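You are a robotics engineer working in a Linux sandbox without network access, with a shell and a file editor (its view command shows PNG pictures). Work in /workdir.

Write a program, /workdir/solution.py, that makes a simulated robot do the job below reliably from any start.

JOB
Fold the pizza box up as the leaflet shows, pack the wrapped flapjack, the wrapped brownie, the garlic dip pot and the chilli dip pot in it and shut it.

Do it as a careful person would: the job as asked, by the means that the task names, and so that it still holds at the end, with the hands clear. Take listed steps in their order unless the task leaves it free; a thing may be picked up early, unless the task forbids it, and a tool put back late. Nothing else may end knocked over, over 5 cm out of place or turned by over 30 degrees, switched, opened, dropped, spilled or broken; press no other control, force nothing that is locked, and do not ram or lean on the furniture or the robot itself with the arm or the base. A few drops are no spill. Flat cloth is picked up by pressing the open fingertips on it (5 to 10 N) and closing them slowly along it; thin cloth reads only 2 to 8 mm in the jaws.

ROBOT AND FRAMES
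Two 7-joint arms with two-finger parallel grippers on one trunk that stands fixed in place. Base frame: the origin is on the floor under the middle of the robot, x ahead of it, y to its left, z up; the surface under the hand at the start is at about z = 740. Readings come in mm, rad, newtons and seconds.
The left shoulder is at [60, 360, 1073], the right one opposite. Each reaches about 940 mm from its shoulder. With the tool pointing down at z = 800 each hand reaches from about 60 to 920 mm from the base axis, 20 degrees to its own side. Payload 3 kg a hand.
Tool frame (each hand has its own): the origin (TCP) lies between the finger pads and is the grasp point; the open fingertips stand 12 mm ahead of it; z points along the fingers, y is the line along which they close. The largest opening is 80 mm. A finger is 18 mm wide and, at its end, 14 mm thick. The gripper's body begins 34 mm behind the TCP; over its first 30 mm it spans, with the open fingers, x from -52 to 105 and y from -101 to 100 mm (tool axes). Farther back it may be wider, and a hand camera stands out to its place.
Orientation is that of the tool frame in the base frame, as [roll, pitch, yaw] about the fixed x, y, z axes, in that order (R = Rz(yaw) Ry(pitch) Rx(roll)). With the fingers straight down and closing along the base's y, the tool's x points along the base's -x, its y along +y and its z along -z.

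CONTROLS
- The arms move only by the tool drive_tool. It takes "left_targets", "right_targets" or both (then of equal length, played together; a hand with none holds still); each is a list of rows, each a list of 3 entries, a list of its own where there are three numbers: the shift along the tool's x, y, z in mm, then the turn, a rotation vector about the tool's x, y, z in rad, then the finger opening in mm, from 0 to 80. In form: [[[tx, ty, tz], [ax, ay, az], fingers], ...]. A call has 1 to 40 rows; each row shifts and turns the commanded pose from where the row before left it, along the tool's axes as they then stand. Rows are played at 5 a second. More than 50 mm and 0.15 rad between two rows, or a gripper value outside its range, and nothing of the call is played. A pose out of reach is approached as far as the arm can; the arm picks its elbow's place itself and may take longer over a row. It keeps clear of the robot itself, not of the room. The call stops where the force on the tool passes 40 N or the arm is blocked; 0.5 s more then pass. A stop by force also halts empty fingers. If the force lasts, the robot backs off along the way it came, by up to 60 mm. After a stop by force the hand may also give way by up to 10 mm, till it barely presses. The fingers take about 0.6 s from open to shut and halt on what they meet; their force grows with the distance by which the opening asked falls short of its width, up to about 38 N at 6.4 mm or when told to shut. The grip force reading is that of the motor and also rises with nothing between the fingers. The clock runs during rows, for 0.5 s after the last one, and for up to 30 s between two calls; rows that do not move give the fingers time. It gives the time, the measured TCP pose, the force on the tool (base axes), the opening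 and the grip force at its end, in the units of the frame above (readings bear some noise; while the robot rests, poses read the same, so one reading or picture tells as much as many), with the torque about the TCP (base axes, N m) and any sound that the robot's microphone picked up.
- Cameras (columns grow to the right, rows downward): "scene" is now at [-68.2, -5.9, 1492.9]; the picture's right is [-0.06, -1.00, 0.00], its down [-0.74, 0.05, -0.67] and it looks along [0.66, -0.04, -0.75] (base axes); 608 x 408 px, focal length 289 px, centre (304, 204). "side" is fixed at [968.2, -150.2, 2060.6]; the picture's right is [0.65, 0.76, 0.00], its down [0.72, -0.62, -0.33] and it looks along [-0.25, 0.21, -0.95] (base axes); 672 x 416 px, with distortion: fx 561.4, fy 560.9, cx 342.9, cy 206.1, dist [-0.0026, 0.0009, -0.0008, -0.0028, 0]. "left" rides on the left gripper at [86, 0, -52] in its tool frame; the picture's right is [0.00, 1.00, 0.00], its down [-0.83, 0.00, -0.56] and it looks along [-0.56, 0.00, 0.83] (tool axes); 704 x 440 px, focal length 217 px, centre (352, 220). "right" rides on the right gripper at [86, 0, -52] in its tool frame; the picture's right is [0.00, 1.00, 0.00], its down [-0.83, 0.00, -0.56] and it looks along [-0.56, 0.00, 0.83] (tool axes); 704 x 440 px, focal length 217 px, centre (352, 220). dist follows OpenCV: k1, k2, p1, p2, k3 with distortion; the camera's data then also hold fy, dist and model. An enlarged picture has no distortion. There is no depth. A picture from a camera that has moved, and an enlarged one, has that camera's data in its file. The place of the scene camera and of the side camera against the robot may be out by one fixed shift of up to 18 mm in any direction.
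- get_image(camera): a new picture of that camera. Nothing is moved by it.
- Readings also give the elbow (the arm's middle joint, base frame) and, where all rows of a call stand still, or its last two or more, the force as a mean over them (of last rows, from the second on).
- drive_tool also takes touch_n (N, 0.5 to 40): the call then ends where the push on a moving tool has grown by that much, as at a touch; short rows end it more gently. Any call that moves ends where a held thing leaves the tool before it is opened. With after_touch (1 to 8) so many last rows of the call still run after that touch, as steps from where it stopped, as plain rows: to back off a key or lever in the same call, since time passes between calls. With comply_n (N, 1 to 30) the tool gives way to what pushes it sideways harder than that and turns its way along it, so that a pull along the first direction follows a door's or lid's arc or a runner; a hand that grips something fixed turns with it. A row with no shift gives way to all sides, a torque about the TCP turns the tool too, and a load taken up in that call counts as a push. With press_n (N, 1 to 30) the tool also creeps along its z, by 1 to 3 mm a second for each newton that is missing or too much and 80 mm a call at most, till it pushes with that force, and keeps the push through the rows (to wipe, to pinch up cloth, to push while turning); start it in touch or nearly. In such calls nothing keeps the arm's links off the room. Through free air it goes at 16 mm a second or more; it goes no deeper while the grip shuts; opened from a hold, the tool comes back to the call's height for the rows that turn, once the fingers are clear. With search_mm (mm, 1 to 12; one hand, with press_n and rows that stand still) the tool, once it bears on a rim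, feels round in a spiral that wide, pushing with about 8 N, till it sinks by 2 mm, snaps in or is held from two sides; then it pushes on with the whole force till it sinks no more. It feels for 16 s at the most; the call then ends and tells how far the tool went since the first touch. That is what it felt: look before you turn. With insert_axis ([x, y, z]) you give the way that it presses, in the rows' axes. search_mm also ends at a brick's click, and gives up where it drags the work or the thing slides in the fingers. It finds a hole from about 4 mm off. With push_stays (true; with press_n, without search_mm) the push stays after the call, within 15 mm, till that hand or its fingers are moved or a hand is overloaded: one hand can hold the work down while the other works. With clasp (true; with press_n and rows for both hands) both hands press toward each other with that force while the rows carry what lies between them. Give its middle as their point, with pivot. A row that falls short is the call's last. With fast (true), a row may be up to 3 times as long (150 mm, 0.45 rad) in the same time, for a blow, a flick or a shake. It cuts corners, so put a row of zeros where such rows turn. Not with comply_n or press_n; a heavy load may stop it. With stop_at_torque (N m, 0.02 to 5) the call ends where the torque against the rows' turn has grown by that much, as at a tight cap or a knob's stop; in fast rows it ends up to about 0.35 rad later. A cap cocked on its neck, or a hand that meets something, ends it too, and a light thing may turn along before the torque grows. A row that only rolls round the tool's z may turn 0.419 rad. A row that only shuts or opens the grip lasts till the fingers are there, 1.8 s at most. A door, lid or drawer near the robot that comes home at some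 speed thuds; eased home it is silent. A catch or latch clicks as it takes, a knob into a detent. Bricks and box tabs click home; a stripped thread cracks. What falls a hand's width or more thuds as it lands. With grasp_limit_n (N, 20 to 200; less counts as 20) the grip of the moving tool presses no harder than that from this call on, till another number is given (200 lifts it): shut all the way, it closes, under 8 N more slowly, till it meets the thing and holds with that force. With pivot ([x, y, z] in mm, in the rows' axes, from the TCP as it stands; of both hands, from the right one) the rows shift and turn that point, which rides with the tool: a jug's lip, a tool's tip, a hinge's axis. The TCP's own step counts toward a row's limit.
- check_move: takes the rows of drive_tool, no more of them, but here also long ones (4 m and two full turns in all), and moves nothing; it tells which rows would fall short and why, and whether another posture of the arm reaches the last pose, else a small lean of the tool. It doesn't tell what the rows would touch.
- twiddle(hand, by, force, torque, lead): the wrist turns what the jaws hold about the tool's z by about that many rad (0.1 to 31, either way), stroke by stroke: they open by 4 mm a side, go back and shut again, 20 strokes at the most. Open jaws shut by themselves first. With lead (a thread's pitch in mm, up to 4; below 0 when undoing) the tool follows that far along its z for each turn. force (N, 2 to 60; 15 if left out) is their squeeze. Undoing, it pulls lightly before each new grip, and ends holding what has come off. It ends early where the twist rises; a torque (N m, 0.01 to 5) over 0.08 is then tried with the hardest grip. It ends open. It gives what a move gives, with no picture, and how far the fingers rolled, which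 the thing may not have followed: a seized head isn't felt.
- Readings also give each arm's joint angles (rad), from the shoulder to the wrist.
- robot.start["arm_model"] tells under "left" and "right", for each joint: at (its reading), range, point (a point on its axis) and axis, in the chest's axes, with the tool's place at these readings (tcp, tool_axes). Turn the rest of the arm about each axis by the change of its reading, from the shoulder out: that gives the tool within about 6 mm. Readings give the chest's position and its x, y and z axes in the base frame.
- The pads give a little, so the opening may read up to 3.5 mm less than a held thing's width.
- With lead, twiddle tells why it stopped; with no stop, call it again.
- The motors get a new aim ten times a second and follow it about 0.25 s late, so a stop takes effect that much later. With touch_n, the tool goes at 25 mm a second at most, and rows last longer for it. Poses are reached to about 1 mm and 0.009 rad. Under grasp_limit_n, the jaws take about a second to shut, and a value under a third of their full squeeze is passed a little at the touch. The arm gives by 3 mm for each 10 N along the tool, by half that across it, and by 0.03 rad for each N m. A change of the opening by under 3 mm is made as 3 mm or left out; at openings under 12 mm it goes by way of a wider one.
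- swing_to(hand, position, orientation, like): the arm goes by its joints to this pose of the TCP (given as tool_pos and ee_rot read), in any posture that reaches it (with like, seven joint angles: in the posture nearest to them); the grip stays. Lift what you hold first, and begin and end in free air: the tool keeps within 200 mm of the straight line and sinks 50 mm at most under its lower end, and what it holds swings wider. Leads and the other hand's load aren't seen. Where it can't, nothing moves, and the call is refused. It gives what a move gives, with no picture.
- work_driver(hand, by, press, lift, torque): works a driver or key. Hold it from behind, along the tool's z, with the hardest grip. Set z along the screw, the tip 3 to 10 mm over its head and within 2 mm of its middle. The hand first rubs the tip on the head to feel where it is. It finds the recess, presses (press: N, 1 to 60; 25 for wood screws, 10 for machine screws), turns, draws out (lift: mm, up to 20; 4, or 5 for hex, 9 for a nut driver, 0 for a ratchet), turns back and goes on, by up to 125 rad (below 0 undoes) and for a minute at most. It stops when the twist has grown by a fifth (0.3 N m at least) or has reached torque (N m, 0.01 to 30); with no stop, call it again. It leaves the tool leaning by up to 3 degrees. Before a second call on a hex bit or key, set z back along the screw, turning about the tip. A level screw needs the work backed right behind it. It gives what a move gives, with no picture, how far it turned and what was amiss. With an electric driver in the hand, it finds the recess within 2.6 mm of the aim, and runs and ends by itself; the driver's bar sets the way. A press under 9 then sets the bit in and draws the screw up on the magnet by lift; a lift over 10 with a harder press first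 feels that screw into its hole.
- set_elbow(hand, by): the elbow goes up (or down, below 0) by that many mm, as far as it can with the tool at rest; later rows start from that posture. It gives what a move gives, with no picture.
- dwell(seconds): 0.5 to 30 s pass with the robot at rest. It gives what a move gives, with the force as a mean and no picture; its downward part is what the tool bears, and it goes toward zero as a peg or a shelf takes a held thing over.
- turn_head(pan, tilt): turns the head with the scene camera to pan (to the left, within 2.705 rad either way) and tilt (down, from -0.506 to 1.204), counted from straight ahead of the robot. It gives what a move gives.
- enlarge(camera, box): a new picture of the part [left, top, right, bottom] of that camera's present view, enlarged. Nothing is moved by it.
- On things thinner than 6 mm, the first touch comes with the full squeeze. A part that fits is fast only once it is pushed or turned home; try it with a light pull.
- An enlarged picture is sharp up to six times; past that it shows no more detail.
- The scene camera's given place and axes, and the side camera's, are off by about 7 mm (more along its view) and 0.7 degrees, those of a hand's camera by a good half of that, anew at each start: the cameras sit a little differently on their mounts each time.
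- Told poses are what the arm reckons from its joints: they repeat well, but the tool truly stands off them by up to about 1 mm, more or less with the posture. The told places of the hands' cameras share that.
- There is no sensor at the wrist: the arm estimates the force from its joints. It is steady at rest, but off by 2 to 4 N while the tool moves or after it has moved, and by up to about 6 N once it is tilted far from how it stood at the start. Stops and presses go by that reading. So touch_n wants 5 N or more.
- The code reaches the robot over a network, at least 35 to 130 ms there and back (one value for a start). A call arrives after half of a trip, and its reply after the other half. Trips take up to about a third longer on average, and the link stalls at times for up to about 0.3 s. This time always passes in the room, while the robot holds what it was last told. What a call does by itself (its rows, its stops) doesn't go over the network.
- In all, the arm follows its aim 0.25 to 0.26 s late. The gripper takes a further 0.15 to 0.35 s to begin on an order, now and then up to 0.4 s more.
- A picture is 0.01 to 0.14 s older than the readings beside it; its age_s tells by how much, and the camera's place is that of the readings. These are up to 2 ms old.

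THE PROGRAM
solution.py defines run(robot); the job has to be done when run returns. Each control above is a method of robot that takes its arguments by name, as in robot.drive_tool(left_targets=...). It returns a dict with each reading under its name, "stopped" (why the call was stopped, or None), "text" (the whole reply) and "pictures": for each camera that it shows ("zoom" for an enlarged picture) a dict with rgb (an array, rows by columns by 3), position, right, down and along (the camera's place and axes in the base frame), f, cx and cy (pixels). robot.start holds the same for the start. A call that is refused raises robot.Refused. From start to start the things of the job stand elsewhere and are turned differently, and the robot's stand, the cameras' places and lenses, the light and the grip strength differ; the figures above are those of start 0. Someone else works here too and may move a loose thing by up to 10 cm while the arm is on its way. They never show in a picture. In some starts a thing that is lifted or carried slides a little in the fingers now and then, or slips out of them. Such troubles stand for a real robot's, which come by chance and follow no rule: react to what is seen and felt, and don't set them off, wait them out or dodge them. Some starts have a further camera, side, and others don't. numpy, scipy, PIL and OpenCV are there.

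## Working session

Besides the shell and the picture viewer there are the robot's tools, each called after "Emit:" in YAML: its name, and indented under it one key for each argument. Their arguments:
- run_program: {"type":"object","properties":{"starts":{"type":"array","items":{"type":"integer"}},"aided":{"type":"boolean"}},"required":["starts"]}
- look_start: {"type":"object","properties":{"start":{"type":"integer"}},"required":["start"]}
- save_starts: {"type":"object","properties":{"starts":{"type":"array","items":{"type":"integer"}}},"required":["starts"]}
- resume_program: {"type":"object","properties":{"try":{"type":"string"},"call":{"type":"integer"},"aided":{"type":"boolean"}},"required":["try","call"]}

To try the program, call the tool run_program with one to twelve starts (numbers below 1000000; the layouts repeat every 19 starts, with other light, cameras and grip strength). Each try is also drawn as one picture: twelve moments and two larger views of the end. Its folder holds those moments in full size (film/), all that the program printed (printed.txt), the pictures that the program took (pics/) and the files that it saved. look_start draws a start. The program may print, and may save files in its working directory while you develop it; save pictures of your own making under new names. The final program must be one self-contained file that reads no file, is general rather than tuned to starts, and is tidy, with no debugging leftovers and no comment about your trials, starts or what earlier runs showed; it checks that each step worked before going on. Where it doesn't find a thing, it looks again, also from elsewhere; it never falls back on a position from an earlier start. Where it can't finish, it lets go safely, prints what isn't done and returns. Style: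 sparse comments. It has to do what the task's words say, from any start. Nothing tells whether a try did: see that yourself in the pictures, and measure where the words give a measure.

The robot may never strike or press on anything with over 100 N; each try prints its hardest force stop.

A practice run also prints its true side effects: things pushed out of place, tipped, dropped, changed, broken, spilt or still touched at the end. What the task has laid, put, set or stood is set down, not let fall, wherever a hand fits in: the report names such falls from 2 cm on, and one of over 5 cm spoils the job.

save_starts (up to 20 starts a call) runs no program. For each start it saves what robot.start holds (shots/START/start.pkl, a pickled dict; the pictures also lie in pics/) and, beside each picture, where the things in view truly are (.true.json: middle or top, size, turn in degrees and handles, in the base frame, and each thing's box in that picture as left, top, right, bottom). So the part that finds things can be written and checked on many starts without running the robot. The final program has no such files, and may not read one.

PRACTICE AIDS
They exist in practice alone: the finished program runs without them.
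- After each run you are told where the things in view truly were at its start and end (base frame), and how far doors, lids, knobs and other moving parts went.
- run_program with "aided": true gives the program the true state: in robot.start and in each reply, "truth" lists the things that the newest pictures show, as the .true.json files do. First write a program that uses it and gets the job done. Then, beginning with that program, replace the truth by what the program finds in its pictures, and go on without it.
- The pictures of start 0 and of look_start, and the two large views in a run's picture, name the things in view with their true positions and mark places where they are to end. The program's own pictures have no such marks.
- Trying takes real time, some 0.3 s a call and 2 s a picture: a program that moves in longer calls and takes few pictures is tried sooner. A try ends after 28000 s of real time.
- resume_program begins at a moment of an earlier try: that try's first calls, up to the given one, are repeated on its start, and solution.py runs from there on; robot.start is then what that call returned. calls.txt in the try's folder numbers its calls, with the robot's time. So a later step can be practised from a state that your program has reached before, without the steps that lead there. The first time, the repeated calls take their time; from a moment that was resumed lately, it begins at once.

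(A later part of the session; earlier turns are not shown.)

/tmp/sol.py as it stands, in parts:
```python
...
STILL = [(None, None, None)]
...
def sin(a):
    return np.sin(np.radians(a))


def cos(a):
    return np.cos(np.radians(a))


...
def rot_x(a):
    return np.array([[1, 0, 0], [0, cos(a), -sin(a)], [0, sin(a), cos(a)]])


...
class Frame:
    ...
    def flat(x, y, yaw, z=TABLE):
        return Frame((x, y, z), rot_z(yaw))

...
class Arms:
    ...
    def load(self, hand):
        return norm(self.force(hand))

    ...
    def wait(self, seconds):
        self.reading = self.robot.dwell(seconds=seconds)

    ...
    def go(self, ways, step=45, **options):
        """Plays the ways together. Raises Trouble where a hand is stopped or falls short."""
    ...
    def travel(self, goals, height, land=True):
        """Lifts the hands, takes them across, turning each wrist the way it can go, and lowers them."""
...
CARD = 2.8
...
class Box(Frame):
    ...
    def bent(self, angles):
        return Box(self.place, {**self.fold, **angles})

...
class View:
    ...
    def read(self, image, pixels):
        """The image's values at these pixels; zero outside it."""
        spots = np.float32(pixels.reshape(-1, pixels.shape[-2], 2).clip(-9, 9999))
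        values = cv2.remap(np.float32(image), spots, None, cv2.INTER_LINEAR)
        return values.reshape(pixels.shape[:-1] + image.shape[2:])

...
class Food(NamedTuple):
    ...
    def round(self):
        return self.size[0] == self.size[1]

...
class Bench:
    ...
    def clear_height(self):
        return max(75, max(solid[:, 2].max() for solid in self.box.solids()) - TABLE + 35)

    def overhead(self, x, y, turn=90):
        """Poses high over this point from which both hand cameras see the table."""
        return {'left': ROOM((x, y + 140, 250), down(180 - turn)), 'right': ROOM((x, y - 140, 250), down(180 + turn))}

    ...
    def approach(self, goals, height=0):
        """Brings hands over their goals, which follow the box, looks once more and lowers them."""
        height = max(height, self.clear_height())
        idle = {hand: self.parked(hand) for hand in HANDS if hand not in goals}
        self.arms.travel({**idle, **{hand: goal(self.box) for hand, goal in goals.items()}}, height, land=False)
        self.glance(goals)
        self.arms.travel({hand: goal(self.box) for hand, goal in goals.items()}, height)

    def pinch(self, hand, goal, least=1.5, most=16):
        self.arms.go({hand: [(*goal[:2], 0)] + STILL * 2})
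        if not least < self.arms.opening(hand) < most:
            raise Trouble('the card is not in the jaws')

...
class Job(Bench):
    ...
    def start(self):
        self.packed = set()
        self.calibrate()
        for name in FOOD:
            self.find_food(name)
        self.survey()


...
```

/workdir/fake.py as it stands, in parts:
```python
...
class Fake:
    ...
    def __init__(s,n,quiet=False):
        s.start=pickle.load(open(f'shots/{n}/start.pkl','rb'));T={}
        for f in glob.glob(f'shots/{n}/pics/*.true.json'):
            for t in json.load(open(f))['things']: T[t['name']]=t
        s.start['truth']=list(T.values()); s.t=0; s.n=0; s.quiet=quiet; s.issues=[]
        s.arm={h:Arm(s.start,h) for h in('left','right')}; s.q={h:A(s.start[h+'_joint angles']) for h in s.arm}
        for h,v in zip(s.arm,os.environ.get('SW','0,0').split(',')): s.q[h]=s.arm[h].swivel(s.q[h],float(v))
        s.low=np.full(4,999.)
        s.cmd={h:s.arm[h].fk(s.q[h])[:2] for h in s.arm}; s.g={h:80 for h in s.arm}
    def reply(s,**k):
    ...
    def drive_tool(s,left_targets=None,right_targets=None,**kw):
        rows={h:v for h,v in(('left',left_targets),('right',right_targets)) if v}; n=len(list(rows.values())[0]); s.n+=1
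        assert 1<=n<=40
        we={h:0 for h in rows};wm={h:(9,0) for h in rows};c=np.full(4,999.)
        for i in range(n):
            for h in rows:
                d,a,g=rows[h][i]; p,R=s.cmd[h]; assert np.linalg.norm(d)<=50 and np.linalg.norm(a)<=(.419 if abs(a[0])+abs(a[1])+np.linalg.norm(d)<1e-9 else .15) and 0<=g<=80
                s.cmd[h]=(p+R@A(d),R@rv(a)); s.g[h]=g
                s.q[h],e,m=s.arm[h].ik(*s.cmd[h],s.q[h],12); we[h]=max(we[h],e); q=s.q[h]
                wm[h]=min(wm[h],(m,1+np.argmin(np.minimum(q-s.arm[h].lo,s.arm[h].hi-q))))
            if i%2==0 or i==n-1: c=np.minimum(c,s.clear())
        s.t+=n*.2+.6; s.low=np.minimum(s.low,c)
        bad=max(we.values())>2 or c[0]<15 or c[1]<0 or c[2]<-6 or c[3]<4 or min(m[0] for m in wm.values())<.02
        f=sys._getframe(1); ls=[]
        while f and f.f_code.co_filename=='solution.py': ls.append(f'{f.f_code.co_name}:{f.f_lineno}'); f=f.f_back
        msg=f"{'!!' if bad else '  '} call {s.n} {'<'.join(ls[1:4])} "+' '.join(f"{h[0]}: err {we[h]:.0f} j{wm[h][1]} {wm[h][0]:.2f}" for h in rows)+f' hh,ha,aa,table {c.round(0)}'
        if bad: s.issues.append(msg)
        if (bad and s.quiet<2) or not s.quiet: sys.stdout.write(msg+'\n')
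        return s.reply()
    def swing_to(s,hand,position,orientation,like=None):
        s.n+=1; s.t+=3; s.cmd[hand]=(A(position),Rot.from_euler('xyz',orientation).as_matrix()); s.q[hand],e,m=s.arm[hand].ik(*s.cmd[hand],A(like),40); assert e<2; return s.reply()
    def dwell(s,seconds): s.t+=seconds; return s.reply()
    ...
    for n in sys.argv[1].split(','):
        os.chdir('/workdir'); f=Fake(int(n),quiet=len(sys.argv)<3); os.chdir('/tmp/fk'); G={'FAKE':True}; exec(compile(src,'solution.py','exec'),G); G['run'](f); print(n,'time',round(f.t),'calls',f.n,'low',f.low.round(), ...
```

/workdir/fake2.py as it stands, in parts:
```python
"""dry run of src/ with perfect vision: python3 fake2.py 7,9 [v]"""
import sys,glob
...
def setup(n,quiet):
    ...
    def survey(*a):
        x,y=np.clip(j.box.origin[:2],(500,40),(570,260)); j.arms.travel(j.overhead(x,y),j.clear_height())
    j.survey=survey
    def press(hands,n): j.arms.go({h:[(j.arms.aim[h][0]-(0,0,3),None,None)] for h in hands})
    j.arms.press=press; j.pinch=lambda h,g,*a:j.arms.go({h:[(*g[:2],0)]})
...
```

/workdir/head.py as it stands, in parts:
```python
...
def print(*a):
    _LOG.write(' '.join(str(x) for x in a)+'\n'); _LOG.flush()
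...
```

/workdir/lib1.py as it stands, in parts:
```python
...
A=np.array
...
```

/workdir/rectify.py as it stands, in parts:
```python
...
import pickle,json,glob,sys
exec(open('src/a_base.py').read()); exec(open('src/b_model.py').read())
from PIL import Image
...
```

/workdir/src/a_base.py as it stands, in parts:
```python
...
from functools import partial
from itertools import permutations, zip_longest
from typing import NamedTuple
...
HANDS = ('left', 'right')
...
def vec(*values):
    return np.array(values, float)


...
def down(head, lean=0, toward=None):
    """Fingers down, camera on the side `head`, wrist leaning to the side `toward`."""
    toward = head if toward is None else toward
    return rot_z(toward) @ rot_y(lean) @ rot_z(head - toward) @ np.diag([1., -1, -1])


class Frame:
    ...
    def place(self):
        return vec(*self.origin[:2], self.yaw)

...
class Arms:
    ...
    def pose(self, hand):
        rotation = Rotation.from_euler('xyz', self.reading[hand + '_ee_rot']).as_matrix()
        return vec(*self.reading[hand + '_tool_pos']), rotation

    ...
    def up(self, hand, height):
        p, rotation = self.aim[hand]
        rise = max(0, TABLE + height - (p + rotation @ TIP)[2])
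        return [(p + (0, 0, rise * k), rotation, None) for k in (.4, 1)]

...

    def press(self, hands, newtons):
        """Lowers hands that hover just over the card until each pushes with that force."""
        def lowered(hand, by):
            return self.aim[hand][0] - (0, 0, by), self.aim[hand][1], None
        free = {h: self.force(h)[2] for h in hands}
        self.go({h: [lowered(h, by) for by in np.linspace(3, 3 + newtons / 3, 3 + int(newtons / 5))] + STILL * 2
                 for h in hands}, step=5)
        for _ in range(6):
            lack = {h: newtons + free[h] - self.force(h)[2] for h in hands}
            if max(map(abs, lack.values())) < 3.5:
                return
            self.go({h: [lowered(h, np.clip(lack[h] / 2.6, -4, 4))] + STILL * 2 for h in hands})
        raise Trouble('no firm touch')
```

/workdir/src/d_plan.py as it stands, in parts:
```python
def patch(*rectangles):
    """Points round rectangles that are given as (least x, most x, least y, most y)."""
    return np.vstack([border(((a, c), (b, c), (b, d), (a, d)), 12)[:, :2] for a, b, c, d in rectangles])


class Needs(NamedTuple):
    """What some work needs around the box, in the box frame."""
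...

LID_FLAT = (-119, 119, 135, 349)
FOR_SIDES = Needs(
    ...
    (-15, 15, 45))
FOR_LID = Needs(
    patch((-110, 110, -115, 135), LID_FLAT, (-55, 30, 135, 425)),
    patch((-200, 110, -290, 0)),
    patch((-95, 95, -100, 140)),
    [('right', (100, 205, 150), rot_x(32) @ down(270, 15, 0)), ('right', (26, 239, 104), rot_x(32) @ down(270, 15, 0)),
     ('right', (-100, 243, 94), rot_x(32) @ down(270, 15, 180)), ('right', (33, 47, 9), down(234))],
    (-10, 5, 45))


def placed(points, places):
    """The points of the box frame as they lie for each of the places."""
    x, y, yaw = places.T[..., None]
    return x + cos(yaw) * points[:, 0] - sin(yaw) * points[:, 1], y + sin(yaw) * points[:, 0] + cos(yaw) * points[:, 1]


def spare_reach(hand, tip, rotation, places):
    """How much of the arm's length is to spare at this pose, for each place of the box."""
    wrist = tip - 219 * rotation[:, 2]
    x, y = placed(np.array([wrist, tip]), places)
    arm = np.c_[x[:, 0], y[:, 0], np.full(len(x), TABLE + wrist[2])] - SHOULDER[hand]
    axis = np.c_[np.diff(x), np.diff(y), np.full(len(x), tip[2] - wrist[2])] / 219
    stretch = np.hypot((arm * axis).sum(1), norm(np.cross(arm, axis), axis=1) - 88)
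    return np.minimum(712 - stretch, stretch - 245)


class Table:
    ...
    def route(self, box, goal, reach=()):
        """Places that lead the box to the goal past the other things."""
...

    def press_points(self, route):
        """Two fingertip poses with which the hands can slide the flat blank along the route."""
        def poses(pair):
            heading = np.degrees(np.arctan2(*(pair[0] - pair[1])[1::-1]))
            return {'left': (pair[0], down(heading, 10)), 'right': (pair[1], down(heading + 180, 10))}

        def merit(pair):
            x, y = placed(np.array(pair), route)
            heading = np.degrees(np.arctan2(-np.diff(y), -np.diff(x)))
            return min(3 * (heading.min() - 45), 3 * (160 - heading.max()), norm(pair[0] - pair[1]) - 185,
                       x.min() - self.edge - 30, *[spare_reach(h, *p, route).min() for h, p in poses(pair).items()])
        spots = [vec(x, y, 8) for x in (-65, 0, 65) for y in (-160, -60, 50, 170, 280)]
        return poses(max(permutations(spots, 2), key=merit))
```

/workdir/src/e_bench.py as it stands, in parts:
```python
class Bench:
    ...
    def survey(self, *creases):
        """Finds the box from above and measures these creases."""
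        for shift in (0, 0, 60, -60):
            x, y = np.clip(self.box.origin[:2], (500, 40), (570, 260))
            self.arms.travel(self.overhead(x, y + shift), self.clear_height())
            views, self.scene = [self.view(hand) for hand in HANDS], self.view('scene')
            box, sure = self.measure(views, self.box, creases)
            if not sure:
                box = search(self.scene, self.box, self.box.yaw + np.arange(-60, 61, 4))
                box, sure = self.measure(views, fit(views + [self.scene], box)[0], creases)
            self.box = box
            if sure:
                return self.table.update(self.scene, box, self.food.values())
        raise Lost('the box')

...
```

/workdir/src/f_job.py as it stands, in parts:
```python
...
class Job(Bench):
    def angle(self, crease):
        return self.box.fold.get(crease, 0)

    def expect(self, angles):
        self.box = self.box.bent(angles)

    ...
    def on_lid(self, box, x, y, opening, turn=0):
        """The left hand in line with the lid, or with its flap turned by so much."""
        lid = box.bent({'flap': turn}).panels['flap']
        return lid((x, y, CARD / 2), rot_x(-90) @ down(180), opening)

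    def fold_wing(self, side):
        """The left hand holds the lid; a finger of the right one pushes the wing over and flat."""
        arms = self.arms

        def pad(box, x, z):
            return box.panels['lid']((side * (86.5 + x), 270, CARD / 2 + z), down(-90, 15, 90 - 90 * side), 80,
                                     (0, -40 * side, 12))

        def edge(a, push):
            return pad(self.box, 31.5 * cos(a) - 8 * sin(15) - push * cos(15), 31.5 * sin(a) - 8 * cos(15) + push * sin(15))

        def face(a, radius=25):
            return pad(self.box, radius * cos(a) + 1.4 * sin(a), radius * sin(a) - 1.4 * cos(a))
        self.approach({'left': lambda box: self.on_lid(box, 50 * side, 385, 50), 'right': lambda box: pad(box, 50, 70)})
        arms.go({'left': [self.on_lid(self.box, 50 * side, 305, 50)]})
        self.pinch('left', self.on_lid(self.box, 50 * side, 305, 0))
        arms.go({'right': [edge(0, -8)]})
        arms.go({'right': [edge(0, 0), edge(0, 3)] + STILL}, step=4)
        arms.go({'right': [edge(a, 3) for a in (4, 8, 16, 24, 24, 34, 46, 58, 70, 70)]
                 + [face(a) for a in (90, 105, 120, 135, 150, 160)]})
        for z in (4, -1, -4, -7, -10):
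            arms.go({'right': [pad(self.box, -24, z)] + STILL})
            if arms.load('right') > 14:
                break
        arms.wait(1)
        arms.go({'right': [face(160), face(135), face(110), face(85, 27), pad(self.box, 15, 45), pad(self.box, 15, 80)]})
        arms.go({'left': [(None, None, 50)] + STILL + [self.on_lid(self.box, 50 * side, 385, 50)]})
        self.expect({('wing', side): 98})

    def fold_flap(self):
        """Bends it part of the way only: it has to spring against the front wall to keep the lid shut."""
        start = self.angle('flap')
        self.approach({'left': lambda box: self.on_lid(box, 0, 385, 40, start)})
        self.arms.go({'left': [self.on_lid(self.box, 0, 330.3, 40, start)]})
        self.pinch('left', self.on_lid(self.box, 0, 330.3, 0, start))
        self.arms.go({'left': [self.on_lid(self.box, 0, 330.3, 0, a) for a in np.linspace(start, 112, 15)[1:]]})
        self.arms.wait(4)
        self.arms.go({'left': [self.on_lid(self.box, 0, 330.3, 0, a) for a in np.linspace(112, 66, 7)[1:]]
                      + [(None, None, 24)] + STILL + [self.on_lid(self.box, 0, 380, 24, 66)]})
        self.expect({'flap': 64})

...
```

```bash
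cd /workdir && python3 - <<'E'
s=open('fake.py').read()
s=s.replace("we[h]=max(we[h],e); q=s.q[h]","we[h]=max(we[h],e); q=s.q[h]; s.j6[h]=min(s.j6[h],(round(q[5],2),s.n)); s.j5[h]=max(s.j5[h],(round(abs(q[4]),1),s.n))")
s=s.replace("s.low=np.full(4,999.)\n","s.low=np.full(4,999.); s.j6={h:(9,0) for h in s.arm}; s.j5={h:(0,0) for h in s.arm}\n")
open('fake.py','w').write(s)
s=open('fake2.py').read()
s=s.replace("'issues',len(f.issues))","'issues',len(f.issues),'j6',*[f'{a}@{b}' for a,b in f.j6.values()],'j5',*[f'{a}@{b}' for a,b in f.j5.values()])")
s=s.replace("j.arms.travel(j.overhead(x,y),j.clear_height())\n","j.arms.travel(j.overhead(x,y),j.clear_height())\n        if os.environ.get('QL'): print(f.n,*[f.q[h].round(2).tolist() for h in f.q])\n")
open('fake2.py','w').write(s)
E
for sw in 0,0 0.5,-0.5 -0.5,0.5; do echo SW $sw; SW=$sw python3 fake2.py 7,5 q | sed 's/.*| //'; done; QL=1 python3 fake2.py 7 q; python3 -c "
import pickle;s=pickle.load(open('shots/7/start.pkl','rb'));print(s['arm_model']['left']['range'],s['arm_model']['right']['range'])"
```

```text
SW 0,0
time 420 calls 196 low [27. 31. 15. 21.] issues 0 j6 -0.4@7 -0.07@180 j5 1.8@190 1.1@123
time 417 calls 196 low [25.  0. 44. 21.] issues 149 j6 -0.58@8 0.27@58 j5 2.9@183 1.3@134
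SW 0.5,-0.5
time 420 calls 196 low [27. 33. 26. 21.] issues 0 j6 -0.32@7 -0.07@121 j5 1.7@104 1.2@186
time 417 calls 196 low [25.  0. 11. 21.] issues 70 j6 -0.31@7 0.22@58 j5 1.5@104 1.3@134
SW -0.5,0.5
time 420 calls 196 low [27. 30. 21. 21.] issues 0 j6 -0.03@5 -0.06@180 j5 2.1@7 1.3@123
time 417 calls 196 low [25.  0. 10. 21.] issues 70 j6 0.02@8 0.38@58 j5 1.9@7 1.3@134
8 [-0.26, -0.06, 0.28, 2.32, 0.02, 0.87, -1.57] [0.29, 0.44, 0.49, 1.7, -0.23, 1.06, -0.72]
22 [-0.54, -0.06, 0.56, 2.32, 0.04, 0.87, -1.58] [0.29, 0.44, 0.49, 1.7, -0.23, 1.06, -0.72]
36 [-0.57, -0.07, 0.59, 2.32, 0.05, 0.87, -1.59] [0.23, 0.46, 0.56, 1.7, -0.27, 1.06, -0.69]
42 [-0.99, -0.34, 1.06, 2.44, 0.37, 0.91, -1.76] [0.1, 0.31, 0.67, 1.92, -0.23, 0.99, -0.7]
51 [-1.99, 0.33, 2.1, 2.44, -0.36, 0.9, -1.21] [0.07, 0.32, 0.69, 1.92, -0.24, 0.99, -0.69]
60 [-1.97, 0.34, 2.07, 2.44, -0.38, 0.91, -1.2] [0.04, 0.33, 0.73, 1.92, -0.26, 0.99, -0.68]
66 [-1.9, 0.39, 2.01, 2.43, -0.44, 0.93, -1.16] [-0.04, 0.35, 0.82, 1.91, -0.31, 1.0, -0.65]
72 [-1.93, 0.36, 2.04, 2.43, -0.41, 0.92, -1.18] [-0.05, 0.36, 0.83, 1.91, -0.31, 1.0, -0.65]
93 [-1.13, -0.44, 1.19, 2.43, 0.5, 0.95, -1.86] [-0.05, 0.36, 0.83, 1.91, -0.32, 1.0, -0.65]
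99 [-0.83, -0.38, 1.08, 2.45, 0.42, 0.92, -1.62] [-0.32, 0.12, 0.96, 2.17, -0.12, 0.91, -0.85]
105 [-0.9, -0.43, 1.14, 2.45, 0.49, 0.95, -1.67] [-0.38, 0.13, 1.03, 2.17, -0.14, 0.91, -0.84]
116 [-0.92, -0.45, 1.15, 2.44, 0.5, 0.95, -1.68] [-0.44, 0.14, 1.09, 2.17, -0.16, 0.91, -0.83]
127 [-0.92, -0.45, 1.16, 2.44, 0.51, 0.96, -1.69] [-0.52, 0.17, 1.18, 2.17, -0.2, 0.92, -0.8]
134 [-0.76, -0.34, 1.01, 2.46, 0.36, 0.9, -1.58] [-0.62, 0.23, 1.29, 2.17, -0.28, 0.93, -0.74]
196 [-0.87, -0.41, 1.12, 2.45, 0.46, 0.94, -1.65] [-0.51, 0.17, 1.17, 2.17, -0.2, 0.91, -0.8]
7: [605. 203.  90.] first side up [560. 210.  90.] m31 back ears in [520. 180. -10.] m26 back wall up [420. 100.   5.] m35 | time 420 calls 196 low [27. 31. 15. 21.] issues 0 j6 -0.4@7 -0.07@180 j5 1.8@190 1.1@123
[[-2.86234, 2.86234], [-1.72788, 1.72788], [-2.86234, 2.86234], [0.10472, 3.03687], [-2.86234, 2.86234], [-0.57596, 3.12414], [-3.64774, 2.07694]] [[-2.86234, 2.86234], [-1.72788, 1.72788], [-2.86234, 2.86234], [0.10472, 3.03687], [-2.86234, 2.86234], [-0.57596, 3.12414], [-3.64774, 2.07694]]
```

```bash
cd /workdir && python3 - <<'E'
p='src/d_plan.py'; s=open(p).read()
s=s.replace("stretch - 245","stretch - 260")
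a=s.index("    def press_points")
s=s[:a]+'''    def press_points(self, route):
        """Two fingertip poses with which the hands can slide the flat blank along the route."""
        spots = [(x, y, 8) for x in (-70, -35, 0, 35, 70) for y in range(-165, 300, 30)]
        spots = vec(*spots, *[(x, y, 8) for x in (-110, 110) for y in range(-75, 76, 30)])
        x, y = placed(spots, route)
        left, right = [np.minimum([spare_reach(hand, spot, down(0), route).min() for spot in spots],
                                  x.min(0) - self.edge - 30) for hand in HANDS]
        dx, dy = x[:, :, None] - x[:, None], y[:, :, None] - y[:, None]
        heading = np.degrees(np.arctan2(dy, dx))
        merit = np.min(np.broadcast_arrays(left[:, None], right, np.hypot(dx, dy)[0] - 205,
                                           3 * (heading.min(0) - 40), 3 * (155 - heading.max(0))), 0)
        i, j = np.unravel_index(merit.argmax(), merit.shape)
        heading = heading[0, i, j] - route[0, 2]
        return {'left': (spots[i], down(heading)), 'right': (spots[j], down(heading + 180))}
'''
open(p,'w').write(s)
p='src/a_base.py'; s=open(p).read()
s=s.replace("import permutations, zip_longest","import zip_longest")
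open(p,'w').write(s)
E
./F2 3
```

```text
!! call 15 raise_side:839 l: err 0 j2 0.83 [53 1 -6 28]
!! call 16 raise_side:839 l: err 0 j2 0.83 [ 49 -2 -10 28]
!! call 17 raise_side:840 l: err 0 j2 0.84 [47 1 -8 28]
0: [676 190 -6] [579 184 77] m12 [540 180 -10] m32 [460 90 0] m17 | time 416 calls 196 low [ 26 -2 -10 22] issues 3 j6 0.08@190 -0.02@180 j5 1.6@104 1.0@123
1: [602 187 29] [550 250 90] m20 [540 230 -5] m19 [410 110 5] m37 | time 417 calls 196 low [26 5 -1 21] issues 0 j6 -0.06@103 -0.08@180 j5 1.7@190 1.1@122
2: [675 82 3] [630 80 85] m36 [640 120 -5] m34 [490 40 0] m33 | time 418 calls 196 low [25 16 1 20] issues 0 j6 0.07@190 0.18@118 j5 1.7@104 1.6@185
3: [633 116 46] [570 140 90] m37 [540 120 -10] m36 [470 50 5] m39 | time 419 calls 196 low [27 20 -4 21] issues 0 j6 0.14@48 -0.07@121 j5 1.6@190 1.5@186
!! call 20 raise_side:839 l: err 0 j2 0.86 [54 -1 -9 27]
!! call 21 raise_side:839 l: err 0 j2 0.86 [ 50 -3 -13 27]
!! call 22 raise_side:840 l: err 0 j2 0.87 [ 48 -1 -11 27]
4: [596 150 -9] [560 250 85] m22 [570 210 0] m32 [410 110 5] m37 | time 429 calls 201 low [ 26 -3 -13 21] issues 4 j6 -0.08@109 -0.07@185 j5 1.6@195 1.1@127
!! call 112 fold_wing:976 r: err 1223 j2 0.00 [ 26 45 138 48]
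!! call 113 fold_wing:979 r: err 613 j2 0.00 [ 25 33 122 52]
!! call 114 fold_wing:983 r: err 609 j2 0.00 [ 26 27 117 52]
5: [626 213 34] [570 220 85] m32 [530 230 -10] m25 [410 140 0] m18 | time 416 calls 196 low [25 0 -6 21] issues 70 j6 0.1@7 0.27@58 j5 1.6@190 1.3@134
6: [646 158 83] [570 180 90] m32 [540 190 -10] m22 [420 110 0] m33 | time 421 calls 196 low [26 27 4 22] issues 0 j6 0.03@104 -0.09@180 j5 1.4@190 1.0@125
7: [605 203 90] [560 210 90] m31 [530 180 -10] m22 [420 100 5] m35 | time 420 calls 196 low [27 24 8 21] issues 0 j6 -0.07@103 -0.04@180 j5 1.6@190 1.2@122
8: [590 200 71] [570 240 75] m21 [540 220 -10] m31 [410 110 5] m37 | time 416 calls 196 low [26 4 -2 22] issues 0 j6 -0.08@103 -0.08@180 j5 1.7@190 1.1@122
!! call 14 raise_side:839 l: err 0 j2 0.88 [58 1 -6 27]
!! call 15 raise_side:839 l: err 0 j2 0.88 [ 54 -2 -10 27]
!! call 16 raise_side:839 l: err 0 j2 0.88 [ 50 -5 -14 27]
9: [658 279 1] [550 280 85] m9 [520 320 -10] m30 [400 180 5] m-12 | time 414 calls 196 low [ 27 -48 -35 21] issues 81 j6 0.07@7 0.4@58 j5 1.7@190 1.2@134
!! call 16 raise_side:839 l: err 0 j2 0.81 [50 -2 -9 28]
!! call 17 raise_side:840 l: err 0 j2 0.82 [47 1 -8 28]
10: [668 189 -5] [587 184 78] m42 [570 170 -5] m36 [460 60 5] m40 | time 416 calls 196 low [25 -2 -9 21] issues 2 j6 -0.05@190 -0.07@121 j5 1.7@104 1.0@149
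11: [623 152 -11] [560 160 90] m31 [530 130 -10] m24 [460 60 5] m40 | time 431 calls 201 low [25 5 -1 21] issues 0 j6 -0.04@195 -0.03@126 j5 1.7@109 1.5@191
!! call 15 raise_side:839 l: err 0 j2 0.90 [53 -2 -9 28]
!! call 16 raise_side:839 l: err 0 j2 0.90 [ 49 -4 -12 28]
!! call 17 raise_side:840 l: err 0 j2 0.91 [ 47 -1 -11 28]
12: [573 243 15] [560 250 85] m20 [570 220 0] m28 [420 100 5] m38 | time 415 calls 196 low [ 25 -4 -12 21] issues 3 j6 0.09@7 -0.07@180 j5 1.7@190 0.9@148
13: [570 191 60] [550 250 90] m20 [540 220 -10] m28 [400 130 0] m32 | time 417 calls 196 low [28 8 2 20] issues 0 j6 0.02@103 -0.1@180 j5 1.6@190 1.1@123
!! call 103 tip_over:886<raise_back:950 l: err 0 j2 0.02 [150 241 221 72]
14: [621 213 128] [580 200 85] m39 [580 170 -5] m35 [460 60 5] m36 | time 420 calls 196 low [27 29 13 21] issues 1 j6 -0.05@104 -0.1@121 j5 1.5@190 0.9@166
!! call 36 raise_side:840 r: err 0 j2 0.53 [47 48 -7 28]
15: [622 104 6] [580 150 95] m36 [580 110 10] m31 [480 40 5] m39 | time 429 calls 201 low [25 7 -7 22] issues 1 j6 -0.02@195 -0.01@185 j5 1.8@109 1.6@128
!! call 16 raise_side:839 l: err 0 j2 0.87 [50 -1 -9 27]
!! call 17 raise_side:840 l: err 0 j2 0.87 [48 1 -7 27]
16: [574 161 8] [560 210 90] m31 [550 180 -5] m24 [440 80 5] m36 | time 422 calls 196 low [26 -1 -9 21] issues 2 j6 -0.05@190 0.19@118 j5 1.7@104 1.6@185
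17: [631 217 125] [590 200 80] m41 [570 210 -5] m42 [440 90 0] m35 | time 415 calls 196 low [28 25 19 20] issues 0 j6 0.04@104 -0.09@180 j5 1.4@190 0.8@125
18: [593 166 28] [560 180 95] m20 [530 120 -10] m26 [460 60 5] m40 | time 420 calls 196 low [26 13 -4 21] issues 0 j6 0.17@48 -0.04@121 j5 1.7@104 1.6@185
```

```bash
cd /workdir && python3 - <<'E'
p='src/f_job.py'; s=open(p).read()
a=s.index("    def fold_wing"); b=s.index("    def fold_flap")
s=s[:a]+'''    def fold_wing(self, side):
        """The left hand holds the lid up; a finger of the right one pushes the wing over and flat."""
        arms, rest = self.arms, self.angle('back')

        def holding(box, y, opening, back=rest):
            return self.on_lid(box.bent({'back': back}), 50 * side, y, opening)

        def pad(box, x, z):
            lid = box.bent({'back': LID_HELD}).panels['lid']
            return lid((side * (86.5 + x), 270, CARD / 2 + z), down(-90, 15, 90 - 90 * side), 80, (0, -40 * side, 12))

        def edge(a, push):
            return pad(self.box, 31.5 * cos(a) - 2.1 - push * cos(15), 31.5 * sin(a) - 7.7 + push * sin(15))

        def face(a, radius=25):
            return pad(self.box, radius * cos(a) + 1.4 * sin(a), radius * sin(a) - 1.4 * cos(a))
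        self.approach({'left': lambda box: holding(box, 385, 50), 'right': lambda box: pad(box, 50, 70)})
        arms.go({'left': [holding(self.box, 305, 50)]})
        self.pinch('left', holding(self.box, 305, 0))
        arms.go({'left': [holding(self.box, 305, 0, a) for a in np.linspace(rest, LID_HELD, 5)[1:]]})
        arms.go({'right': [edge(0, -8)]})
        arms.go({'right': [edge(0, 0), edge(0, 3)] + STILL}, step=4)
        arms.go({'right': [edge(a, 3) for a in (4, 8, 16, 24, 24, 34, 46, 58, 70, 70)]
                 + [face(a) for a in (90, 105, 120, 135, 150, 160)]})
        for z in (4, -1, -4, -7, -10):
            arms.go({'right': [pad(self.box, -24, z)] + STILL})
            if arms.load('right') > 14:
                break
        arms.wait(1)
        arms.go({'right': [face(160), face(135), face(110), face(85, 27), pad(self.box, 15, 45), pad(self.box, 15, 80)]})
        arms.go({'left': [holding(self.box, 305, 0, a) for a in np.linspace(LID_HELD, rest, 5)[1:]]
                 + [(None, None, 50)] + STILL + [holding(self.box, 385, 50)]})
        self.expect({('wing', side): 98})

'''+s[b:]
open(p,'w').write(s)
p='src/d_plan.py'; s=open(p).read()
a=s.index("FOR_LID = "); b=s.index("def placed")
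s=s[:a]+'''FOR_LID = Needs(
    patch((-110, 110, -115, 135), LID_FLAT, (-55, 30, 135, 425)),
    patch((-200, 110, -290, 0)),
    patch((-95, 95, -100, 140)),
    [('right', (85, 222, 132), rot_x(LID_HELD) @ down(270, 15, 0)), ('right', (33, 47, 9), down(234)),
     ('left', (0, 270, 190), rot_x(LID_HELD - 90) @ down(180))],
    (-10, 5, 45))


'''+s[b:]
s=s.replace("LID_FLAT = (","LID_HELD = 48\nLID_FLAT = (")
open(p,'w').write(s)
s=open('fake2.py').read()
s=s.replace("        if os.environ.get('QL')","""        if os.environ.get('NOM'):
            v=A(eval(os.environ['NOM']))
            for h,k in (('left',1),('right',-1)):
                q=f.q[h].copy(); q[:6]=v*A([k,1,k,1,k,1]); q[6]=-.785-k*.785
                f.q[h]=f.arm[h].ik(*f.cmd[h],q,40)[0]
        if os.environ.get('QL')""")
open('fake2.py','w').write(s)
E
for nom in "0,0,0,2.3,0,.9" ".7,.35,-.7,2.3,.3,.9" "1.1,.6,-1.1,2.3,.6,.9"; do echo $nom; NOM=$nom python3 fake2.py 0,4,5,9 q > /tmp/a.txt &  NOM=$nom python3 fake2.py 12,14,2,7 q > /tmp/b.txt; wait; cat /tmp/a.txt /tmp/b.txt | sed -E 's/first side up|back ears in|back wall up|hh,ha,aa,table//g; s/ +/ /g; s/\.([] ])/\1/g'; done
```

```text
0,0,0,2.3,0,.9
0: [676 190 -6] [579 184 77] m12 [540 180 -10] m32 [470 100 0] m27 | time 421 calls 198 low [26 20 11 22] issues 0 j6 0.11@7 -0.43@118 j5 1.3@192 0.6@117
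4: [596 150 -9] [560 250 85] m22 [570 210 0] m32 [440 110 5] m38 | time 433 calls 203 low [26 20 13 21] issues 0 j6 -0.03@108 -0.46@123 j5 1.5@197 0.6@193
5: [626 213 34] [570 220 85] m32 [530 230 -10] m25 [420 150 0] m26 | time 421 calls 198 low [25 22 7 21] issues 0 j6 0.06@103 -0.38@118 j5 1.4@192 0.5@188
9: [658 279 1] [550 280 85] m9 [520 320 -10] m30 [400 190 5] m2 | time 418 calls 198 low [26 18 12 21] issues 0 j6 0.0@103 -0.34@118 j5 1.5@192 0.5@8
12: [573 243 15] [560 250 85] m20 [570 220 0] m28 [440 110 5] m38 | time 420 calls 198 low [25 18 12 21] issues 0 j6 -0.03@103 -0.46@118 j5 1.5@192 1.0@188
14: [621 213 128] [580 200 85] m39 [580 170 -5] m35 [480 70 5] m42 | time 424 calls 198 low [27 21 10 21] issues 2 j6 -0.0@103 -0.56@118 j5 1.4@192 1.3@118
2: [675 82 3] [630 80 85] m36 [640 120 -5] m34 [510 40 5] m40 | time 422 calls 198 low [25 26 7 20] issues 1 j6 0.03@103 -0.58@129 j5 1.4@186 2.6@129
7: [605 203 90] [560 210 90] m31 [530 180 -10] m22 [440 110 5] m38 | time 424 calls 198 low [26 20 4 21] issues 0 j6 -0.03@103 -0.46@118 j5 1.5@192 1.1@188
.7,.35,-.7,2.3,.3,.9
0: [676 190 -6] [579 184 77] m12 [540 180 -10] m32 [470 100 0] m27 | time 421 calls 198 low [ 26 -2 -10 22] issues 3 j6 0.11@7 -0.42@118 j5 1.5@192 1.0@58
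4: [596 150 -9] [560 250 85] m22 [570 210 0] m32 [440 110 5] m38 | time 433 calls 203 low [ 26 -3 -11 21] issues 3 j6 -0.02@197 -0.44@123 j5 1.6@109 1.0@177
5: [626 213 34] [570 220 85] m32 [530 230 -10] m25 [420 150 0] m26 | time 421 calls 198 low [ 25 -2 -10 21] issues 3 j6 0.1@7 -0.44@118 j5 1.6@192 1.3@129
9: [658 279 1] [550 280 85] m9 [520 320 -10] m30 [400 190 5] m2 | time 418 calls 198 low [ 26 -4 -13 21] issues 5 j6 0.07@7 -0.42@118 j5 1.7@192 1.4@129
12: [573 243 15] [560 250 85] m20 [570 220 0] m28 [440 110 5] m38 | time 420 calls 198 low [ 25 -4 -13 21] issues 3 j6 -0.02@192 -0.44@118 j5 1.6@104 1.1@150
14: [621 213 128] [580 200 85] m39 [580 170 -5] m35 [480 70 5] m42 | time 424 calls 198 low [27 1 -6 21] issues 0 j6 0.01@192 -0.43@123 j5 1.7@104 1.0@58
2: [675 82 3] [630 80 85] m36 [640 120 -5] m34 [510 40 5] m40 | time 422 calls 198 low [25 18 8 20] issues 0 j6 0.04@192 -0.42@123 j5 1.7@104 0.9@146
7: [605 203 90] [560 210 90] m31 [530 180 -10] m22 [440 110 5] m38 | time 424 calls 198 low [26 2 -4 21] issues 0 j6 -0.02@192 -0.44@118 j5 1.6@104 1.0@161
1.1,.6,-1.1,2.3,.6,.9
0: [676 190 -6] [579 184 77] m12 [540 180 -10] m32 [470 100 0] m27 | time 421 calls 198 low [ 26 -5 -14 22] issues 5 j6 0.11@7 -0.5@118 j5 1.7@192 1.4@129
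4: [596 150 -9] [560 250 85] m22 [570 210 0] m32 [440 110 5] m38 | time 433 calls 203 low [26 28 11 21] issues 0 j6 0.07@7 -0.51@123 j5 1.8@197 1.3@192
5: [626 213 34] [570 220 85] m32 [530 230 -10] m25 [420 150 0] m26 | time 421 calls 198 low [25 42 53 21] issues 0 j6 0.1@7 -0.08@129 j5 1.8@192 2.2@129
9: [658 279 1] [550 280 85] m9 [520 320 -10] m30 [400 190 5] m2 | time 418 calls 198 low [26 14 27 21] issues 0 j6 0.07@7 -0.13@129 j5 1.8@192 2.1@123
12: [573 243 15] [560 250 85] m20 [570 220 0] m28 [440 110 5] m38 | time 420 calls 198 low [25 27 11 21] issues 0 j6 0.09@7 -0.51@118 j5 1.8@192 1.4@187
14: [621 213 128] [580 200 85] m39 [580 170 -5] m35 [480 70 5] m42 | time 424 calls 198 low [ 27 -2 -10 21] issues 3 j6 0.35@5 -0.48@118 j5 1.7@192 1.2@188
2: [675 82 3] [630 80 85] m36 [640 120 -5] m34 [510 40 5] m40 | time 422 calls 198 low [25 11 7 20] issues 0 j6 0.04@192 -0.45@118 j5 1.8@104 1.2@187
7: [605 203 90] [560 210 90] m31 [530 180 -10] m22 [440 110 5] m38 | time 424 calls 198 low [26 32 13 21] issues 0 j6 0.38@48 -0.51@118 j5 1.8@192 1.5@187
```

```bash
cd /workdir && python3 - <<'E'
p='src/f_job.py'; s=open(p).read()
s=s.replace("""        arms, rest = self.arms, self.angle('back')

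        def holding""","""        arms, rest = self.arms, self.angle('back')
        held = next((a for a in (36, 40, 44) if spare_reach(*at_wing(a), self.box.place[None]) > 20), 48)

        def holding""").replace("LID_HELD","held")
open(p,'w').write(s)
p='src/d_plan.py'; s=open(p).read()
s=s.replace("LID_HELD = 48\n","""def at_wing(back):
    \"\"\"The farthest pose of the right hand at a wing, with the back wall at this angle.\"\"\"
    return 'right', rot_x(back) @ (85, 174, -8) + (0, 96.5, 0), rot_x(back) @ down(270, 15, 0)


""")
s=s.replace("""[('right', (85, 222, 132), rot_x(LID_HELD) @ down(270, 15, 0)), ('right', (33, 47, 9), down(234)),
     ('left', (0, 270, 190), rot_x(LID_HELD - 90) @ down(180))],""","""[at_wing(46), ('right', (33, 47, 9), down(234)), ('left', (0, 270, 190), rot_x(-42) @ down(180))],""")
open(p,'w').write(s)
p='src/a_base.py'; s=open(p).read()
s=s.replace("    def press(self","""    def untwist(self, hand):
        \"\"\"Brings the elbow back on top if the arm has wound itself up.\"\"\"
        joints, (p, rotation) = self.reading[hand + '_joint angles'], self.aim[hand]
        if max(abs(joints[0] - joints[2]) / 2, abs(joints[4])) > .8 or abs(joints[1] * joints[2]) > .25 or joints[5] < 0:
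            with suppress(self.robot.Refused):
                self.reading = self.robot.swing_to(
                    hand=hand, position=p.tolist(), orientation=Rotation.from_matrix(rotation).as_euler('xyz').tolist(),
                    like=[0, 0, 0, 2.2, 0, .9, joints[6]])
                self.aim[hand] = self.pose(hand)

    def press(self""")
open(p,'w').write(s)
p='src/e_bench.py'; s=open(p).read()
s=s.replace("""            self.arms.travel(self.overhead(x, y + shift), self.clear_height())
""","""            self.arms.travel(self.overhead(x, y + shift), self.clear_height())
            for hand in HANDS:
                self.arms.untwist(hand)
""")
open(p,'w').write(s)
s=open('fake2.py').read()
s=s.replace("        if os.environ.get('NOM')","        for h in f.q: j.arms.untwist(h)\n        if os.environ.get('NOM')")
s=s.replace("'j5',*","'swings',f.sw,'j5',*")
open('fake2.py','w').write(s)
s=open('fake.py').read()
s=s.replace("s.n+=1; s.t+=3;","s.n+=1; s.t+=3; s.sw+=1;").replace("s.t=0; s.n=0;","s.t=0; s.n=0; s.sw=0;")
open('fake.py','w').write(s)
E
./F2 2
```

```text
0: [676 190 -6] [579 184 77] m12 [540 180 -10] m32 [470 90 0] m26 | time 432 calls 202 low [26 20 20 21] issues 0 j6 0.1@49 -0.32@121 swings 4 j5 1.5@195 0.6@161
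1: [602 187 29] [550 250 90] m20 [540 230 -5] m19 [440 110 5] m36 | time 427 calls 200 low [26 5 -1 21] issues 0 j6 0.04@104 -0.33@119 swings 2 j5 1.7@193 0.7@151
2: [675 82 3] [630 80 85] m36 [640 120 -5] m34 [510 40 5] m36 | time 431 calls 201 low [26 27 29 21] issues 0 j6 0.05@106 -0.39@126 swings 3 j5 1.5@195 0.8@191
3: [633 116 46] [570 140 90] m37 [540 120 -10] m36 [480 70 5] m37 | time 430 calls 200 low [26 20 2 21] issues 0 j6 0.14@48 -0.26@124 swings 2 j5 1.6@193 0.6@59
4: [596 150 -9] [560 250 85] m22 [570 210 0] m32 [440 110 5] m36 | time 448 calls 208 low [26 19 17 21] issues 0 j6 -0.0@112 -0.33@127 swings 5 j5 1.6@201 0.6@181
5: [626 213 34] [570 220 85] m32 [530 230 -10] m25 [420 150 0] m21 | time 430 calls 201 low [26 2 -6 21] issues 0 j6 0.06@105 -0.38@120 swings 3 j5 1.5@195 0.5@131
6: [646 158 83] [570 180 90] m32 [540 190 -10] m22 [430 120 0] m37 | time 429 calls 199 low [27 28 4 21] issues 0 j6 0.06@105 -0.31@119 swings 1 j5 1.4@193 0.6@159
7: [605 203 90] [560 210 90] m31 [530 180 -10] m22 [440 110 5] m36 | time 427 calls 199 low [27 24 8 21] issues 0 j6 -0.02@105 -0.33@119 swings 1 j5 1.5@193 0.7@151
8: [590 200 71] [570 240 75] m21 [540 220 -10] m31 [440 110 5] m36 | time 422 calls 199 low [27 4 -2 21] issues 0 j6 -0.02@104 -0.33@119 swings 1 j5 1.6@193 0.7@152
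9: [658 279 1] [550 280 85] m9 [520 320 -10] m30 [400 190 5] m-2 | time 433 calls 203 low [26 18 12 21] issues 0 j6 0.07@7 -0.35@122 swings 5 j5 1.5@197 0.5@133
10: [668 189 -5] [587 184 78] m42 [570 170 -5] m36 [470 80 5] m37 | time 430 calls 201 low [26 20 20 21] issues 0 j6 0.01@106 -0.25@126 swings 3 j5 1.5@195 0.7@191
11: [623 152 -11] [560 160 90] m31 [530 130 -10] m24 [470 80 5] m37 | time 445 calls 206 low [26 20 18 21] issues 0 j6 0.01@111 -0.25@131 swings 3 j5 1.5@200 0.6@196
12: [573 243 15] [560 250 85] m20 [570 220 0] m28 [440 110 5] m36 | time 435 calls 203 low [26 20 18 21] issues 0 j6 -0.0@107 -0.33@122 swings 5 j5 1.6@196 0.8@192
13: [570 191 60] [550 250 90] m20 [540 220 -10] m28 [400 140 0] m40 | time 428 calls 200 low [26 8 2 21] issues 0 j6 0.03@104 -0.17@119 swings 2 j5 1.6@193 0.8@130
14: [621 213 128] [580 200 85] m39 [580 170 -5] m35 [480 70 5] m37 | time 427 calls 199 low [27 29 13 21] issues 0 j6 0.0@104 -0.26@123 swings 1 j5 1.4@192 0.8@169
15: [622 104 6] [580 150 95] m36 [580 110 10] m31 [510 40 5] m36 | time 443 calls 206 low [26 32 12 21] issues 0 j6 -0.02@55 -0.38@131 swings 3 j5 1.4@200 1.1@195
16: [574 161 8] [560 210 90] m31 [550 180 -5] m24 [460 90 5] m37 | time 441 calls 203 low [26 19 12 21] issues 0 j6 0.01@106 -0.34@126 swings 5 j5 1.6@195 0.9@171
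17: [631 217 125] [590 200 80] m41 [570 210 -5] m42 [450 100 5] m37 | time 423 calls 199 low [27 25 19 21] issues 0 j6 -0.01@104 -0.34@124 swings 1 j5 1.5@193 0.5@189
18: [593 166 28] [560 180 95] m20 [530 120 -10] m26 [480 70 5] m37 | time 430 calls 200 low [27 13 -4 21] issues 0 j6 0.17@49 -0.26@124 swings 2 j5 1.6@105 0.7@190
```

```bash
cd /workdir
ls runs/051_start7 runs/051_start7/pics | head -40; head -5 runs/051_start7/calls.txt | cut -c1-200; du -sh runs; df -h /workdir | tail -1; ls runs/051_start7/pics/*.json | head -3; cat $(ls runs/051_start7/pics/*.json | head -1) | head -c 600; tail -5 runs/051_start7/log.txt | cut -c1-300
```

```text
runs/051_start7:
calls.txt
film
film.png
joints.txt
log.txt
pics
printed.txt
solution.py
v0.png
v1.png
v2.png

runs/051_start7/pics:
270_side.json
270_side.png
271_side.json
271_side.png
282_side.json
282_side.png
283_zoom.json
283_zoom.png
292_zoom.json
292_zoom.png
309_zoom.json
309_zoom.png
1 1.0 s drive_tool
2 4.1 s drive_tool
3 6.1 s drive_tool
4 8.8 s drive_tool
5 10.0 s drive_tool
325M	runs
/dev/vda        252G  1.9G   80G   3% /
runs/051_start7/pics/270_side.json
runs/051_start7/pics/271_side.json
runs/051_start7/pics/282_side.json
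{"position": [339.1, -37.3, 1789.5], "right": [0.6065, -0.7951, 0.0], "down": [-0.7569, -0.5774, -0.3062], "along": [0.2435, 0.1857, -0.952], "f": 447.6, "cx": 342.9, "cy": 206.1, "fy": 447.2, "dist": [-0.0026, 0.0009, -0.0008, -0.0028, 0], "model": "radial", "age_s": 0.1}[31 407.6] up r [  -0.5 -207.3  146.1] e[-0.5  0.9 -0.9] F[1.3 0.6 2. ] o0   
(449.0, 98.0, 741.0, 0.0, 0) Bw=87.0 Rbe=89.3 Lbe=89.3 Lid=95.0 Top=79.9 Fw=89.3 Fl=84.5 Rw=97.9 Lw=98.2
(449.0, 98.0, 741.0, 0.0, 0) Bw=87.0 Rbe=89.3 Lbe=89.3 Lid=95.0 Top=79.9 Fw=89.3 Fl=84.5 Rw=97.9 Lw=98.2
(449.0, 98.0, 741.0, 0.0, 0) Bw=87.0 Rbe=89.3 Lbe=89.3 Lid=95.0 Top=79.9 Fw=89.3 Fl=84.5 Rw=97.9 Lw=98.2
(449.0, 98.0, 741.0, 0.0, 0) Bw=87.0 Rbe=89.3 Lbe=89.3 Lid=95.0 Top=79.9 Fw=89.3 Fl=84.5 Rw=97.9 Lw=98.2
```

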